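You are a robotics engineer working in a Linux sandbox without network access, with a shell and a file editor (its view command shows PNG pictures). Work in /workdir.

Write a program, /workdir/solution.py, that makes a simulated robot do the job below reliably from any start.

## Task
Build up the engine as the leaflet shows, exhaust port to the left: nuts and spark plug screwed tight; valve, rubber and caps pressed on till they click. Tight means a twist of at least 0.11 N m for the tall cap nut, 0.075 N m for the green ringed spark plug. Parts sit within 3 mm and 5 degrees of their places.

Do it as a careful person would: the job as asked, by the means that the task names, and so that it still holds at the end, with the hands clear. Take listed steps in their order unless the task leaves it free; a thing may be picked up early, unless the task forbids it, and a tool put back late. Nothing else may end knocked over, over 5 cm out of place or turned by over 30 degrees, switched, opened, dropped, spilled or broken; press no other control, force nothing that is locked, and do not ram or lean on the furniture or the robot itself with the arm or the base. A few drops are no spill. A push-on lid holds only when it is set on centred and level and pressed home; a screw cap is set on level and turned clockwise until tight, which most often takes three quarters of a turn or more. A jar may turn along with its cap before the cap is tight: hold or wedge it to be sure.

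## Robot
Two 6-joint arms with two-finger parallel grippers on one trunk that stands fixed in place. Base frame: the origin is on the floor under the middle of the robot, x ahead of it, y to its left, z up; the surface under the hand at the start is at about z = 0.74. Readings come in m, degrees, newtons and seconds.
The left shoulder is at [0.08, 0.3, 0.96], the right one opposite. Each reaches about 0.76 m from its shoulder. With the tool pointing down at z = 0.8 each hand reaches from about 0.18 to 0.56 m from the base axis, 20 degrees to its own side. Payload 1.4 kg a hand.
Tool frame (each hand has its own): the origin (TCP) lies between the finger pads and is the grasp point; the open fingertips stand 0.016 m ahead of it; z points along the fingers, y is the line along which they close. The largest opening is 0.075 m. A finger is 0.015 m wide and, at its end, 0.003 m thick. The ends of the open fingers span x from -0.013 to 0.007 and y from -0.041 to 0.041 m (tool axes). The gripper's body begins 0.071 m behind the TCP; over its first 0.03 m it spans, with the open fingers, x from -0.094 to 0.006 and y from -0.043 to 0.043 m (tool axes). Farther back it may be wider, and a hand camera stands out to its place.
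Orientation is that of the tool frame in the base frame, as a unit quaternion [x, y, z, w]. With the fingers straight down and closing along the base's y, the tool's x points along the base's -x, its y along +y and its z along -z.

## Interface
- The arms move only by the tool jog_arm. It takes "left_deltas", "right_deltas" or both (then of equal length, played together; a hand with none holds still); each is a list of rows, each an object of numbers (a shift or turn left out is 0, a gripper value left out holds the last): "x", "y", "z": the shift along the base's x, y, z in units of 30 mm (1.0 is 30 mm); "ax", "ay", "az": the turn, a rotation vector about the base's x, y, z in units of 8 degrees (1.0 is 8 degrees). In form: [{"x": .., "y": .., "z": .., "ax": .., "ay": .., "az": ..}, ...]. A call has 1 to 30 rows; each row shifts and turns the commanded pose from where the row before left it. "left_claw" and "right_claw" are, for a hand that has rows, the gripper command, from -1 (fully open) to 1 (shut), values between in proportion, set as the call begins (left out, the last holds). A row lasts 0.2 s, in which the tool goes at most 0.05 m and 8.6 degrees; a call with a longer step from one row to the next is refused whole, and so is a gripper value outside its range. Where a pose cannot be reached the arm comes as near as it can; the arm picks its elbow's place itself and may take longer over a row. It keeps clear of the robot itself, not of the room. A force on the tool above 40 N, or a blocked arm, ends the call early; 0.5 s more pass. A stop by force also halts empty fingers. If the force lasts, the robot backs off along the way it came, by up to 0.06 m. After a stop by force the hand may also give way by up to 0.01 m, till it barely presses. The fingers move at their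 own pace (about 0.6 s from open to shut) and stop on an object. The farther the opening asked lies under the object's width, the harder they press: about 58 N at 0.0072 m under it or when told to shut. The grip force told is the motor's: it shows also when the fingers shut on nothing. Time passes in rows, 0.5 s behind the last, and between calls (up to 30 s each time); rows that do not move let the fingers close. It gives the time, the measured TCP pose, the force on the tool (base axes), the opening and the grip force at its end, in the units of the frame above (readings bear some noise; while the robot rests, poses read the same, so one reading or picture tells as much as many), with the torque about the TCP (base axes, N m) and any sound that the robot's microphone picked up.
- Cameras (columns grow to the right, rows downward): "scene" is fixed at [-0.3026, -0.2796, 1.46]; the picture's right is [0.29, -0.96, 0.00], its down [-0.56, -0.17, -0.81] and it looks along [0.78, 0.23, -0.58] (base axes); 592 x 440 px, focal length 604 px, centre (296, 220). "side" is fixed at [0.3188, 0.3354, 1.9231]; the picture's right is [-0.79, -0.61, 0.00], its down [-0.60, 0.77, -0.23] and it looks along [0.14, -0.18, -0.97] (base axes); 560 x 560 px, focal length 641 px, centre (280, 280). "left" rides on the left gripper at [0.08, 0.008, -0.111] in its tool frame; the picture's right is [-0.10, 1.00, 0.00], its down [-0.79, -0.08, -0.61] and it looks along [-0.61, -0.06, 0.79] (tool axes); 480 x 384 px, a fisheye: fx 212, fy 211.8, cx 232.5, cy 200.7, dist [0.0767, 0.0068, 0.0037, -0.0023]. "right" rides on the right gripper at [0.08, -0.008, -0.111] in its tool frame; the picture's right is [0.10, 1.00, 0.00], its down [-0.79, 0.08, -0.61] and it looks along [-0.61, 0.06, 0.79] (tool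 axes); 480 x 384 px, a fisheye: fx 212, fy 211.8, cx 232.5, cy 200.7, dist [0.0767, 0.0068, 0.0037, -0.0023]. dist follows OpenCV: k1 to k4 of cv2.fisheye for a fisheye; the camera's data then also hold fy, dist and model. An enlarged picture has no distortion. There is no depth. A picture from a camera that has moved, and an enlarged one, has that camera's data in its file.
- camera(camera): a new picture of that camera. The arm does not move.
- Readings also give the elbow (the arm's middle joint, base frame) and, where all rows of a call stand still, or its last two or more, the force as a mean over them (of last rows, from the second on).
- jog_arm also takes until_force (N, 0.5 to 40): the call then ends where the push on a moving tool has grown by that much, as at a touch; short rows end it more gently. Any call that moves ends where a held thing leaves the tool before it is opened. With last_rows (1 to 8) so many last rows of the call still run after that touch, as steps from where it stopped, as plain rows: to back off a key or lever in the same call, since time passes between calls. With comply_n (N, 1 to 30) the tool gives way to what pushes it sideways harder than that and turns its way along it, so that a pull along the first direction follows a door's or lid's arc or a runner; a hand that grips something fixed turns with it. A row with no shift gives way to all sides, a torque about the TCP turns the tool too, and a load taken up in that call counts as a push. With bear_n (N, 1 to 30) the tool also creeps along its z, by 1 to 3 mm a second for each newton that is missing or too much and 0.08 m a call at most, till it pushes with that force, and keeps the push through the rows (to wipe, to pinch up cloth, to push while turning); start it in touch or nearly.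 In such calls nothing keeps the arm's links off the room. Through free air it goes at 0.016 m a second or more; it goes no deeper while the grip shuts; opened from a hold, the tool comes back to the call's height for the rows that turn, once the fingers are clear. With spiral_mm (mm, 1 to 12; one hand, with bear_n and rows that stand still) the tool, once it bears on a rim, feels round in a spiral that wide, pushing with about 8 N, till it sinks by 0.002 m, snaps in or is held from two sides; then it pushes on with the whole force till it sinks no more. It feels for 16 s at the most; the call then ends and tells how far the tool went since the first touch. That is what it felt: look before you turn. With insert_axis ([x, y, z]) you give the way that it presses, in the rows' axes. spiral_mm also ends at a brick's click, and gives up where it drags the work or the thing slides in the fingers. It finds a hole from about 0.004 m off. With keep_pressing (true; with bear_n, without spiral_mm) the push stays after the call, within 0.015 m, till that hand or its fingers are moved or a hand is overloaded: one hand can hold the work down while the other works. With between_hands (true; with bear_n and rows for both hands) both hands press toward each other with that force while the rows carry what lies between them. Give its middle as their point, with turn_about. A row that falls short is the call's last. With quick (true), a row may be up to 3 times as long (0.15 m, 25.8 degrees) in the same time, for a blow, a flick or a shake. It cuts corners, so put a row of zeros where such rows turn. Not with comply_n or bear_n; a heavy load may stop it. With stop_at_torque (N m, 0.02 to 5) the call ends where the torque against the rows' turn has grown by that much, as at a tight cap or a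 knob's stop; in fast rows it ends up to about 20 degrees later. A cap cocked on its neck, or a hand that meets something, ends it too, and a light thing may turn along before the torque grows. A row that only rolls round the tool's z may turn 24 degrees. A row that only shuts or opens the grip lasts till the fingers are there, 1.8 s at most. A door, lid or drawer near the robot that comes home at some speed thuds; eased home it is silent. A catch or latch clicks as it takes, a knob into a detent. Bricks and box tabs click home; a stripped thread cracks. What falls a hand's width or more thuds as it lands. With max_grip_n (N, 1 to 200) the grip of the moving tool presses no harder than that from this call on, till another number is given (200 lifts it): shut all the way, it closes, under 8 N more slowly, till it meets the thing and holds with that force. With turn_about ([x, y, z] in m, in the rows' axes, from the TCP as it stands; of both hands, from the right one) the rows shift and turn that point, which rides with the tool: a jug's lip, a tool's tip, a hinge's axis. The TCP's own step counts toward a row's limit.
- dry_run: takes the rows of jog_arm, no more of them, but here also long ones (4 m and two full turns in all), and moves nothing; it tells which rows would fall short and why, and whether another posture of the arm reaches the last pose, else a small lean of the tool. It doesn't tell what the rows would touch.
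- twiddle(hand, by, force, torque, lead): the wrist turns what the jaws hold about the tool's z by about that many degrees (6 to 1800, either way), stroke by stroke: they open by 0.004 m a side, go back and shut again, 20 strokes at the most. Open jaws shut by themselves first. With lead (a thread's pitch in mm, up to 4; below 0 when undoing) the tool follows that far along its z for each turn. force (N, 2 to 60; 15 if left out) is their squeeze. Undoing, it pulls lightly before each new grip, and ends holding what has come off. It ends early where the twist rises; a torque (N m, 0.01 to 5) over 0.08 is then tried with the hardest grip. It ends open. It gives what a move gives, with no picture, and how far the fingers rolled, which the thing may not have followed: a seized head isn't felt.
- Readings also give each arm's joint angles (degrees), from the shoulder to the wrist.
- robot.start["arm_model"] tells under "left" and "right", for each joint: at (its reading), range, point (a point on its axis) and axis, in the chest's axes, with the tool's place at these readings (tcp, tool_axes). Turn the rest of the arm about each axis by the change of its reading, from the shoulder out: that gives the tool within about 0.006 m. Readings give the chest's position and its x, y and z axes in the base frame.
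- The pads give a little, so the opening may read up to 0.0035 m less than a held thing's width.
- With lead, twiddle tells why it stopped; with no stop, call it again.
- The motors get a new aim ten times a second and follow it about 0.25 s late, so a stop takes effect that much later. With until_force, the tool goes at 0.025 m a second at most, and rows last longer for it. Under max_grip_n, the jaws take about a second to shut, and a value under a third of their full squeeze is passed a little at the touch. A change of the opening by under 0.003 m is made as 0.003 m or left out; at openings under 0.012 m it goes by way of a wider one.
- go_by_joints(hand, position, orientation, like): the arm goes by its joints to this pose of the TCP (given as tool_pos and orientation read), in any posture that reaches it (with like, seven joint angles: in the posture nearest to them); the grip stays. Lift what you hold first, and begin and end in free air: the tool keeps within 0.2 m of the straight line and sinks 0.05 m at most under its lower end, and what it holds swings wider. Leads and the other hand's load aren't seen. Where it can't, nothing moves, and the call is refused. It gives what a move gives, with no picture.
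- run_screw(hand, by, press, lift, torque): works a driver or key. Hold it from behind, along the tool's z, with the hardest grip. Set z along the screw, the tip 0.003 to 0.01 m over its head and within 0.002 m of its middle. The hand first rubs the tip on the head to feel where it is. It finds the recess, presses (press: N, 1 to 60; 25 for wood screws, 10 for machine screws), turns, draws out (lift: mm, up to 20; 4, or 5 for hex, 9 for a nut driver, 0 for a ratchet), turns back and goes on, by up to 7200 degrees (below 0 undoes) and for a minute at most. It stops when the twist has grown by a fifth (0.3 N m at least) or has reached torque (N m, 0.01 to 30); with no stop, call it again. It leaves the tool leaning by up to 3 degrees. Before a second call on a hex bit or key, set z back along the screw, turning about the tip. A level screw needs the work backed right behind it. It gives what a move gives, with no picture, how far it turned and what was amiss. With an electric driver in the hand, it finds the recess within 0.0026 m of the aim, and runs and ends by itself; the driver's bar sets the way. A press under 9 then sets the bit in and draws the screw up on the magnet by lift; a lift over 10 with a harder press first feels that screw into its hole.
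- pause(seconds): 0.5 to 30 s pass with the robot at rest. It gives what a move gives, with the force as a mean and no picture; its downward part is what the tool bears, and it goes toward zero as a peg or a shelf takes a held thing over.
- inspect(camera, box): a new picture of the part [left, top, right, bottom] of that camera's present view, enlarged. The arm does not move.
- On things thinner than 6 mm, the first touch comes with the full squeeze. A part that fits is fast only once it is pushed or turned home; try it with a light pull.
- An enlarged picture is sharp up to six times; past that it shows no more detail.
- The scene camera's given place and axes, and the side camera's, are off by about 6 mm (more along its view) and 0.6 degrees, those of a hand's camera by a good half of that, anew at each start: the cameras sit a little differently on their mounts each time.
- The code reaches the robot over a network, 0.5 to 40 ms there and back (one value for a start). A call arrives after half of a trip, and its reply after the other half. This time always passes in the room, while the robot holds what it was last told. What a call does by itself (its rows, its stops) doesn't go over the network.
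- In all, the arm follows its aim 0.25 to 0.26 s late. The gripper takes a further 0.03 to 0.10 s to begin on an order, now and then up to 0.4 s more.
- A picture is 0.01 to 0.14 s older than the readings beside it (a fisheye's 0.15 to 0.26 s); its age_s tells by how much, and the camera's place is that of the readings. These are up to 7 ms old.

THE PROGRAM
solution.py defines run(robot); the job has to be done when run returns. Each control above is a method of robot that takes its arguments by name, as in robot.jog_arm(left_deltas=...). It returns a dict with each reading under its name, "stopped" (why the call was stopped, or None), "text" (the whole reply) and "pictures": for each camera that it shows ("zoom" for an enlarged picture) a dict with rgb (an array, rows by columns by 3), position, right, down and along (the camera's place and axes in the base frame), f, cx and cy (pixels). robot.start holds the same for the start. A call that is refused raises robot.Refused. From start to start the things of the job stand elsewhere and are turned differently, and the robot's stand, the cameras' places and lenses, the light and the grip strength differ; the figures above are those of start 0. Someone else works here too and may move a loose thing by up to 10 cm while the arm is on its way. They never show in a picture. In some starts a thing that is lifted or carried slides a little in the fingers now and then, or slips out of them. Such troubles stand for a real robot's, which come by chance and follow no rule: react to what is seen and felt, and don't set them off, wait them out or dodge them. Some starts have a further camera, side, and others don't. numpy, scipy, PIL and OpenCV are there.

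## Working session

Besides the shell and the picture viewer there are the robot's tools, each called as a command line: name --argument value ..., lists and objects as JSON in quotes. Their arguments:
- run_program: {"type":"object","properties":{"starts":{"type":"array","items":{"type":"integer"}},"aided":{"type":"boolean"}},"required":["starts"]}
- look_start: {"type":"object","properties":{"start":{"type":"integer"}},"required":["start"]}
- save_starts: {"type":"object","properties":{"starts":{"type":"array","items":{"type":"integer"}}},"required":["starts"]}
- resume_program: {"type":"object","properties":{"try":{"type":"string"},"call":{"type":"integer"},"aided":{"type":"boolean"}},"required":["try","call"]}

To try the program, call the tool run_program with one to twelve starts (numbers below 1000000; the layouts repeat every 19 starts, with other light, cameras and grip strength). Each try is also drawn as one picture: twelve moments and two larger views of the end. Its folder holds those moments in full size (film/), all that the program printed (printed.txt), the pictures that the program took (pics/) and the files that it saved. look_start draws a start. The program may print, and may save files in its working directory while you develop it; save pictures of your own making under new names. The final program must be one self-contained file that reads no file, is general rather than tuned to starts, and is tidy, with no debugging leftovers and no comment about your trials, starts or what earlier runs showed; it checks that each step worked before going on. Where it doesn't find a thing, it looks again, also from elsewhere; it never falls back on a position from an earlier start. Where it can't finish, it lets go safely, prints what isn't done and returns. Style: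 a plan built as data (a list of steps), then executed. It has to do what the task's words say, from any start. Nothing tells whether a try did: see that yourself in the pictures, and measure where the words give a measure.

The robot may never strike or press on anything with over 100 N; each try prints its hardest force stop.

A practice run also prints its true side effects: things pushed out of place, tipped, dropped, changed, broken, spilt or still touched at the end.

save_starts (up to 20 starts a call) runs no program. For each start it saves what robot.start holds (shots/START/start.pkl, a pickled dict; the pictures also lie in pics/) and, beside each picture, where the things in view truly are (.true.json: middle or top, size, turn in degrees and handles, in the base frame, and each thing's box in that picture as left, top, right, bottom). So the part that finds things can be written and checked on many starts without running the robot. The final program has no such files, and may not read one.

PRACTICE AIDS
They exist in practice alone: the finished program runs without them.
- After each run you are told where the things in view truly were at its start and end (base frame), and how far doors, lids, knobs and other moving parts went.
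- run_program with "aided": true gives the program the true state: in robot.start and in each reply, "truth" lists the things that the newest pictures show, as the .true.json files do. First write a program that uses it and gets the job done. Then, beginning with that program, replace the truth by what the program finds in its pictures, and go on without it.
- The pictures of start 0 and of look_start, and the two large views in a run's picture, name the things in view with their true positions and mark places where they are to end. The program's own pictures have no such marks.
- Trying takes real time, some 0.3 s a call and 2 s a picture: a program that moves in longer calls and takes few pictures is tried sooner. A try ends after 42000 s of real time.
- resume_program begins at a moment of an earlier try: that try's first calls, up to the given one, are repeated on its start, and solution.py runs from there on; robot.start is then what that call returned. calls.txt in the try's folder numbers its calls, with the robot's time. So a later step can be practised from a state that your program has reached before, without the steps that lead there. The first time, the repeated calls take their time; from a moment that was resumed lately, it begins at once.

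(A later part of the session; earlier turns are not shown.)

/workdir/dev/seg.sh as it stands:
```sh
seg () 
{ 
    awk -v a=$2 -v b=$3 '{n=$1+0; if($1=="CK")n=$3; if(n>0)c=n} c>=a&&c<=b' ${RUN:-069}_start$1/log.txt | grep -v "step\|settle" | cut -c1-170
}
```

```bash
cd /workdir/runs; . ../dev/seg.sh; export RUN=086; awk '{n=$1+0; if($1=="CK")n=$3; if(n>0)c=n} c>=104&&c<=132' 086_start139/log.txt | cut -c1-200; sed -n 117,130p 086_start139/replies.txt | cut -c1-150; echo ---141; seg 141 745 830 | cut -c1-210; echo ---136; seg 136 555 600 | cut -c1-200
```

```text
105 level [ 2.84 -0.45 -0.97  0.04 -0.21  0.14]
106 examine oil cap 0.98 [ 1.39  1.07 -0.14 -0.23 -0.09 -5.99]
108 examine oil cap 0.96 [ 0.09 -0.    0.1   0.1  -0.15 -5.98]
110 examine oil cap 0.88 [ 0.73  0.59 -0.66  0.22  0.13 -0.37]
111 landed [ 1.8  -2.2  19.93 -1.67  0.43  0.06]
112 settle [-1.5  -0.27 -2.18  0.02  0.04  0.02]
113    step right [ 0.12  0.73  0.    0.    0.   -0.63] share [1.09 1.1   nan  nan  nan 0.66] boost [1.7  1.15 1.15 1.15 1.15 1.15] friction [ 0.32  1.04  0.    0.    0.   -0.82]
113 settle [ 0.42  0.22  0.1   0.09 -0.22 -0.17]
114 settle [ -2.66  -0.17 -19.94   0.6   -0.2    0.09]
116    step right [ 0.34  6.01  0.   -3.85  0.    0.  ] share [ 3.46 -0.02   nan -0.19   nan   nan] boost [1.7  1.15 1.15 1.15 1.15 1.15] friction [ 0.32  1.04  0.   -1.24  0.    0.  ]
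116 settle [ -6.17  -0.69 -23.16   1.07   0.03  -0.36]
117    step right [-1.5   3.68  2.62 -6.33 -2.22 -1.05] share [ 0.19  0.1   0.14  0.09  0.25 -0.12] boost [1.7  1.35 1.15 1.35 1.15 1.15] friction [-0.32  1.05  0.97 -1.24 -0.86 -0.82]
117 settle [ -3.99  -0.6  -20.61   0.94  -0.1   -0.17]
118    step right [-1.52  5.75  0.   -3.56 -1.93 -0.97] share [ 0.12  0.17   nan -0.23  0.06  0.1 ] boost [1.82 1.47 1.15 1.55 1.27 1.35] friction [-0.32  1.05  0.   -1.24 -0.86 -0.82]
118 settle [ -2.39   0.32 -19.96   1.06  -0.5   -0.13]
120    step right [-1.44  0.    4.84 -8.6  -1.92 -1.81] share [-0.14   nan -0.11 -0.06 -0.   -0.11] boost [1.94 1.15 1.27 1.75 1.47 1.55] friction [-0.32  0.    0.96 -1.25 -0.86 -0.82]
120 settle [ -5.95  -1.83 -23.41   0.97  -0.25  -0.13]
121    step right [-1.67  0.    6.02 -9.66 -2.01 -2.11] share [0.42  nan 0.53 0.34 0.25 0.38] boost [2.14 1.15 1.47 1.95 1.67 1.75] friction [-0.32  0.    0.97 -1.25 -0.86 -0.82]
121 settle [ -3.43  -0.2  -20.66   0.37   0.53  -0.1 ]
123    step right [-0.67  6.18  0.   -3.94 -1.1   0.  ] share [ 0.02 -0.01   nan -0.23 -0.01   nan] boost [2.14 1.59 1.15 2.07 1.79 1.15] friction [-0.32  1.02  0.   -1.23 -0.86  0.  ]
123 settle [ -5.34  -0.9  -23.01   0.39   0.49  -0.1 ]
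124    step right [-0.76  6.95  0.   -3.97 -1.23  0.  ] share [-0.15  0.52   nan -0.53 -0.     nan] boost [2.34 1.79 1.15 2.27 1.99 1.15] friction [-0.32  1.02  0.   -1.23 -0.86  0.  ]
124 settle [ -5.05  -1.19 -20.51   0.89  -0.48   0.16]
126    step right [-1.09  0.    5.36 -8.62 -1.49 -2.05] share [0.12  nan 0.1  0.01 0.05 0.05] boost [2.54 1.15 1.47 2.35 2.19 1.75] friction [-0.32  0.    0.96 -1.25 -0.86 -0.82]
126 settle [ -6.03  -1.38 -23.61   0.71  -0.12   0.18]
127    step right [ 0.42  4.05  2.98 -6.9   0.    0.  ] share [3.86 0.25 0.18 0.12  nan  nan] boost [1.7  1.79 1.59 2.35 1.15 1.15] friction [ 0.32  1.05  0.97 -1.24  0.    0.  ]
128 grip 0.00 of 26.00 33.30 [16.7   3.69 16.93 -3.37 -2.97  1.24]
oil cap: the fingers have missed the oil cap
CK call 130 t 188 cpu 51 trouble
117 jog_arm {'right_deltas': 3} stopped=None | t: 171.7 / right joints allow a turn about the tool's z of: [200.0, 0.0]
118 jog_arm {'right_deltas': 3} stopped=None | t: 172.9 / right joints allow a turn about the tool's z of: [190.0, 0.0]
119 jog_arm {'right_deltas': 3} stopped=None | t: 173.6 / right hand out of reach, approached as far as the arm can: row 1 (row 1: the arm would meet 
120 go_by_joints {'hand': 'right', 'position': [0.2164411006600028, -0.27191290970930776, 0.785910034758197], 'orientation': [0.7467217360880958, -0.6
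121 jog_arm {'right_deltas': 3} stopped=None | t: 175.6 / right joints allow a turn about the tool's z of: [200.0, 0.0]
122 jog_arm {'right_deltas': 3} stopped=stopped in row 2 (right hand): the force on the tool passed its limit at 42 N (the readings are from after the
123 go_by_joints {'hand': 'right', 'position': [0.21982456522393357, -0.2705134794315142, 0.7887198807382041], 'orientation': [0.7506029258521857, -0.
124 jog_arm {'right_deltas': 3} stopped=None | t: 178.5 / right joints allow a turn about the tool's z of: [200.0, -10.0] / stops so far: 1, the harde
125 jog_arm {'right_deltas': 3} stopped=stopped in row 3 (right hand): the force on the tool passed its limit at 43 N (the readings are from after the
126 go_by_joints {'hand': 'right', 'position': [0.22030206909796762, -0.2699911298750157, 0.7894280163021844], 'orientation': [0.7436830678822245, -0.
127 jog_arm {'right_deltas': 3} stopped=None | t: 181.6 / right joints allow a turn about the tool's z of: [200.0, 0.0] / stops so far: 2, the hardest
128 jog_arm {'right_deltas': 7, 'right_claw': 1.0, 'max_grip_n': 40} stopped=None | t: 184.1 / right joints allow a turn about the tool's z of: [210.0
129 jog_arm {'right_deltas': 4, 'right_claw': 0.1466666666666666, 'max_grip_n': 200} stopped=None | t: 185.7 / right joints allow a turn about the too
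130 jog_arm {'right_deltas': 7} stopped=None | t: 187.6 / right joints allow a turn about the tool's z of: [210.0, -40.0] / stops so far: 2, the harde
---141
752 look at head (array([   0.  ,    0.06,   -0.03,    0.55,    0.22, -179.93]), 1.06)
752 plan head 1.92 [('left', 'hold 12 lean 48', 'skew 0', 47, ([-0.0, -0.0, 0.16], 1.0))]
756 level [ 1.33 -0.23  0.37 -0.15 -0.31 -0.01]
757 examine head 0.72 [-2.19 -1.07  0.55  0.07 -0.19  0.17]
759 examine head 0.66 [-0.44 -0.6  -0.08  0.05  0.11 -0.25]
761 examine head 0.73 [ 0.19 -1.12  0.33 -0.22 -0.01 -0.08]
766 grip 34.90 of 33.20 53.10 [0.93 0.22 0.31 1.05 0.89 0.82]
768 load head 0.73 350 [-0.01  0.02  0.32 -0.2  -0.02 -0.12] opening 34.90
771 load head 0.73 350 [ 4.02 -0.31  2.86  0.15  0.44 -0.93] opening 34.70
head: the left arm did not get through
CK call 772 t 907 cpu 183 trouble
774 load head 0.71 350 [-0.06  0.01  0.19 -0.03  0.03 -0.06] opening 34.70
775 load head 0.73 350 [-0.1  -0.    0.27 -0.07  0.06 -0.04] opening 34.70
775 hunt 239 0.76 [-0.03 -0.02  0.12  0.03  0.05  0.03]
777 load head 0.74 350 [ 0.01  0.05 -0.09 -0.09 -0.1   0.01] opening 34.70
779 watched True
780 lock left [0.52 0.52 0.83] [ 0.77 -3.75  2.66 -0.09 -0.01 -0.2 ]
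781 lock right [0.92] [ 0.77 -0.47 -0.58  0.55  0.04  0.18]
782 load head 0.73 350 [-0.03 -0.05  0.02  0.07  0.01 -0.03] opening 34.70
784 triangulate [0.74 0.72 0.72 0.73 0.73 0.72] [ 0.17  0.   -0.12  0.01  0.06 -0.05]
head: the left arm cannot reach
CK call 784 t 926 cpu 195 trouble
head: the left arm was stopped: stopped in row 23 (left hand): the arm was blocked; the commanded pose is now the measured one
CK call 787 t 938 cpu 195 trouble
789 load head 0.73 350 [ 0.18  0.07 -0.44 -0.17 -0.03 -0.07] opening 34.70
792 load head 0.73 350 [-0.1  -0.07  0.13  0.14 -0.06  0.06] opening 34.70
795 watched True
796 lock left [0.6  0.83] [-2.56  2.17 -2.53 -0.17  0.09 -0.21]
797 lock right [0.93] [ 0.08  0.16 -0.13  0.06  0.01  0.02]
798 load head 0.74 350 [-0.03  0.01  0.01 -0.02 -0.01 -0.01] opening 34.70
800 triangulate [0.74 0.72 0.72 0.72 0.71 0.71] [ 0.19  0.02 -0.13  0.09  0.06 -0.01]
804 lock left [0.82] [ 0.36 -0.68 -0.57  0.05  0.25 -0.13]
804 line up [  0.74   0.88 350.   331.  ] marks [0.93 0.91 0.81] [-0.22 -0.06 -0.06] [-0.11 -0.15  0.08] part [ 0.21 -0.01 -0.61  0.16 -0.13 -0.15]
804 off [2.19 1.06] height 4.22 [-0.57 -0.44  0.43]
808 lock left [0.82] [0.54 0.88 0.32 0.03 0.07 0.12]
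808 line up [  0.73   0.88 350.   325.  ] marks [0.94 0.92 0.82] [-0.05  0.   -0.11] [-0.27 -0.12  0.01] part [ 0.02 -0.   -0.06  0.01 -0.03 -0.02]
808 off [-1.39 -2.2 ] height 4.26 [-0.11 -0.44 -0.5 ]
812 lock left [0.82] [ 0.17 -0.23 -0.14  0.05  0.06  0.01]
812 line up [  0.74   0.89 350.   325.  ] marks [0.94 0.93 0.83] [-0.06  0.01 -0.04] [-0.   -0.26  0.19] part [ 0.01  0.01 -0.02 -0.03  0.02  0.  ]
812 off [-0.43 -0.81] height 3.95 [ 0.17 -0.74 -0.26]
816 lock left [0.82] [-0.16 -0.15  0.2  -0.03  0.   -0.03]
816 line up [  0.74   0.89 350.   331.  ] marks [0.93 0.92 0.82] [-0.02  0.05 -0.01] [-0.01 -0.15  0.16] part [ 0.03 -0.01  0.    0.    0.02  0.01]
816 off [0.24 0.25] height 3.68 [ 0.44 -0.98  0.01]
817   sink 10.68 short -1.97
820 lock left [0.77 0.77 0.44 0.77] [-0.52 -0.22  0.57  0.01  0.01 -0.02]
820 line up [  0.75   0.87 350.   330.  ] marks [0.86 0.91 0.76] [ 0.01  0.14 -0.1 ] [ 0.04 -0.17  0.17] part [-0.21 -0.02  0.53 -0.06  0.07  0.07]
820 lowered [-0.51  0.26 -8.54  0.34  1.52 -0.02]
824 lock left [0.82] [ 0.38  0.14 -0.43  0.32 -0.07  0.08]
824 line up [  0.73   0.8  350.   350.  ] marks [0.8  0.91 0.82] [-0.02  0.03 -0.02] [-0.02 -0.16  0.35] part [-0.01 -0.02 -0.21  0.07 -0.23 -0.05]
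824 bed [ 0.62  0.84  0.06 -0.28 -0.12 -0.05]
CK call 827 t 971 cpu 202 placed head
828 lock left [0.78] [-0.86  0.04  0.85 -0.21 -0.26 -0.12]
829 locate head [0.67 0.48 0.4  0.4 ] [ 0.42  0.85  0.04  0.01 -0.1  -0.08]
829 standing 0.09 False
CK call 829 t 971 cpu 203 done 9 head
---136
559 look at barrel (array([-2.48, -0.42,  0.19,  0.04,  0.04,  0.29]), 1.21)
559 port [ 0.   -0.5  -0.9  -1.09]
559 port [ 0.   -1.62 -1.56 -1.09]
559 plan barrel 5.01 [('right', 'hold 77 lean 42', 'skew 0', 42, ([0.0, -0.0, 0.08], 1.0))]
565 level [-1.42  0.29  1.23 -0.22 -0.06  0.17]
566 examine barrel 0.95 [-1.71 -0.45  0.   -0.21  0.16  0.07]
568 examine barrel 0.93 [-1.22  1.74  0.47 -0.05 -0.04  0.16]
573 grip 28.30 of 28.40 56.20 [-0.71 -0.14  1.01 -0.1  -0.39  0.15]
575 load barrel 0.42 350 [ -4.56  -0.43   7.31   1.22 -10.6    0.43] opening 27.30
576 load barrel 0.54 350 [-16.03  -1.75  17.21   1.72 -19.16   0.97] opening 27.30
576 hunt 32 0.86 [-14.03  -3.65  15.37   5.57 -14.71   1.69]
barrel: the right arm did not get through
CK call 578 t 714 cpu 162 trouble
580 load barrel 0.90 350 [-6.55 -0.99  4.68  1.1  -5.67  0.09] opening 26.90
582 load barrel 0.93 350 [-1.37 -0.05  1.08  0.19 -1.01  0.21] opening 26.90
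583 level [ 1.43 -1.61 -0.33 -0.05 -0.13 -0.08]
585 put down False [ 1.08 -2.6   0.37 -0.09 -0.5  -0.09]
595 look at barrel (array([-1.24, -0.07,  0.06, -0.26,  0.18, -0.13]), 1.3)
595 port [ 0.   -0.25 -1.25 -1.12]
595 port [ 0.65 -0.87 -2.46 -1.21]
595 plan barrel 0.40 [('right', 'hold 135 lean 27', 'skew 0', 42, ([-0.0, 0.0, 0.08], 1.0))]
599 level [ 0.25  1.02  0.94  0.27 -0.06  0.  ]
600 examine barrel 0.95 [ 0.46  0.76  1.02 -0.2   0.04 -0.03]
```

```bash
cd /workdir/runs; . ../dev/seg.sh; export RUN=086; seg 126 1270 1660 | grep "plan\|load\|look at\|put down\|CK" | cut -c1-140 | awk '!/load/||NR%3==0' | head -24; echo; seg 141 1060 1450 | grep "plan\|load\|look at\|put down\|CK" | cut -c1-140 | awk '!/load/||NR%3==0'| head -24
```

```text
1272 look at nut (array([ 1.37, -0.08,  0.18,  1.82,  0.1 , -0.19]), 1.19)
1272 plan nut 7.81 [('left', 'hold 124 lean -90', 'skew 0', 40, ([-0.31, 0.0, 0.01], -0.0)), ('left', 'hold 26 lean 60', 'skew 0', 29, ([-0.
1287 load nut 0.97 172 [ 0.18 -0.34 -0.18  0.86  0.32  0.61] opening 25.50
1293 put down True [-1.84  0.54  2.73 -0.39  0.08 -0.06]
1303 look at nut (array([  14.69,  -20.01,   -0.03, -109.82,  -63.74,  127.5 ]), 1.05)
1303 plan nut 3.08 [('left', 'hold 26 lean 60', 'skew 0', 29, ([-0.03, -0.03, 0.18], 1.0))]
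1326 load nut 0.74 223 [ 1.51 -0.1  -0.98  0.02  3.67  0.09] opening 14.00
1370 load nut 0.78 223 [ 1.14  0.08 -0.98 -0.02  5.04  0.52] opening 14.00
CK call 1450 t 1907 cpu 359 trouble
1457 load nut 0.76 226 [ 1.27  0.03  0.04 -0.    0.44  0.11] opening 14.00
1546 load nut 0.73 213 [ 0.08 -0.12  1.07  0.4  -5.66 -0.2 ] opening 14.00
CK call 1594 t 2001 cpu 384 trouble
1599 load nut 0.76 223 [ 1.21  0.03 -1.48  1.16  4.06  1.07] opening 14.00
1602 put down False [-0.26 -1.45  0.92  0.16  0.19 -0.22]
1612 look at nut (array([  11.23,  -22.14,    0.16,  -78.34,  -43.33, -155.92]), 1.14)
1612 plan nut 3.64 [('left', 'hold 26 lean 60', 'skew 0', 29, ([-0.03, -0.03, 0.18], 1.0))]
1633 load nut 0.96 189 [ 0.02 -0.01 -0.02  0.11 -0.02  0.05] opening 14.00
CK call 1654 t 2085 cpu 391 placed nut

CK call 1065 t 1232 cpu 254 done 13 washer
CK call 1068 t 1234 cpu 254 done 14 washer
1074 look at nut (array([-0.51,  0.38,  0.53, -0.12, -0.52, -0.32]), 1.15)
1074 plan nut 6.51 [('right', 'hold 124 lean -90', 'skew 0', 40, ([0.5, -0.12, 0.01], 0.0)), ('right', 'hold 26 lean 60', 'skew 0', 29, ([0.
1093 load nut 0.92 143 [ 0.08  0.04 -0.16 -0.47  0.05 -0.29] opening 25.40
1096 put down True [-1.77 -1.27  4.27 -0.01 -0.06 -0.25]
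1106 look at nut (array([-19.97, -15.17,   0.13, -63.17, 110.3 , 127.24]), 1.05)
1106 plan nut 2.89 [('right', 'hold 28 lean 72', 'skew 0', 29, ([0.03, 0.03, 0.18], 1.0))]
1124 load nut 0.69 233 [-0.05  0.16  1.61 -0.28 -6.73  0.35] opening 14.10
1132 load nut 0.74 234 [ 0.06 -0.06 -0.13  0.09 -0.02 -0.05] opening 14.10
1173 load nut 0.75 216 [-0.2   0.06  1.73 -0.16 -6.83  0.36] opening 14.10
CK call 1231 t 1389 cpu 285 trouble
1234 load nut 0.78 220 [-0.29  0.04  1.68 -0.17 -6.92  0.15] opening 14.10
1270 load nut 0.65 237 [ 1.15 -0.12 -1.99  0.27  4.56 -0.05] opening 14.10
1321 load nut 0.77 232 [-0.85  0.02  1.39  0.98 -6.46  1.  ] opening 14.10
CK call 1380 t 1490 cpu 310 trouble
1388 load nut 0.70 234 [-0.    0.01  0.03  0.03 -0.07  0.02] opening 14.10
1392 put down False [-2.8  -1.68  4.34 -0.14  0.72 -0.15]
1402 look at nut (array([  19.18,   18.8 ,    0.47,   63.  ,  -64.44, -154.87]), 1.18)
1402 plan nut 4.06 [('right', 'hold 26 lean 60', 'skew 0', 29, ([0.03, 0.03, 0.18], 1.0))]
1427 load nut 0.96 185 [ 0.11  0.03 -0.22  0.    0.2   0.05] opening 14.10
```

```bash
cd /workdir; ls; wc -l src/*.py; diff -rq src bak/src_086; df -h /workdir | tail -1
```

```text
bak
dev
pics
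runs
shots
solution.py
src
start0
   287 src/a_geometry.py
   262 src/b_shapes.py
   320 src/c_vision.py
   154 src/d_linkage.py
   556 src/e_arm.py
   185 src/f_start.py
   584 src/g_parts.py
   282 src/gr_finder.py
   194 src/gs_survey.py
   574 src/h_skills.py
    28 src/i_plan.py
   377 src/j_job.py
  3803 total
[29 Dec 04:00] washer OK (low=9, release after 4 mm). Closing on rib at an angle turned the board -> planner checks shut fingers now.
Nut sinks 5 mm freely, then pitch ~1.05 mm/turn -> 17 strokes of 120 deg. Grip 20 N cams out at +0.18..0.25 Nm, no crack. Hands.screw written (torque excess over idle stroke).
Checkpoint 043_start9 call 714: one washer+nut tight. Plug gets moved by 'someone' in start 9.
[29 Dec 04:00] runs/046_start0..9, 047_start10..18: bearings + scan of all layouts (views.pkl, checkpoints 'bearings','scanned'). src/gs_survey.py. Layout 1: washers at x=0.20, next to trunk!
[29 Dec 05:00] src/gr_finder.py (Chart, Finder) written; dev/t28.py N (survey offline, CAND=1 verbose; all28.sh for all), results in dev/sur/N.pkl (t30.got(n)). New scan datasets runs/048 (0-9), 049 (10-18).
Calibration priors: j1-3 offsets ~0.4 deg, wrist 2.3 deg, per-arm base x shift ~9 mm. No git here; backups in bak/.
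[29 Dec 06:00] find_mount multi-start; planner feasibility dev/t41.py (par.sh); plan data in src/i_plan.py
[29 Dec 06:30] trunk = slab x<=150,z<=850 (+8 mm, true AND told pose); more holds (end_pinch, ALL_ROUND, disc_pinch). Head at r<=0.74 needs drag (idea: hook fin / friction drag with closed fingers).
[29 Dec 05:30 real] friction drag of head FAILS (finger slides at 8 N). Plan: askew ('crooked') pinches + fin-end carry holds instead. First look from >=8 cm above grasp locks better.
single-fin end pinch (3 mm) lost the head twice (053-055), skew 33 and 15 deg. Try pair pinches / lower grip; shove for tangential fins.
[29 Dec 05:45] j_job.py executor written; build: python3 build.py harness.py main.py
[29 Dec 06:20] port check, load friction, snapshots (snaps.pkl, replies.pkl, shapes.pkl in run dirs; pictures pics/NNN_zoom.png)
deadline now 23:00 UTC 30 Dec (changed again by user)
/dev/vda        252G   22G   60G  27% /
```

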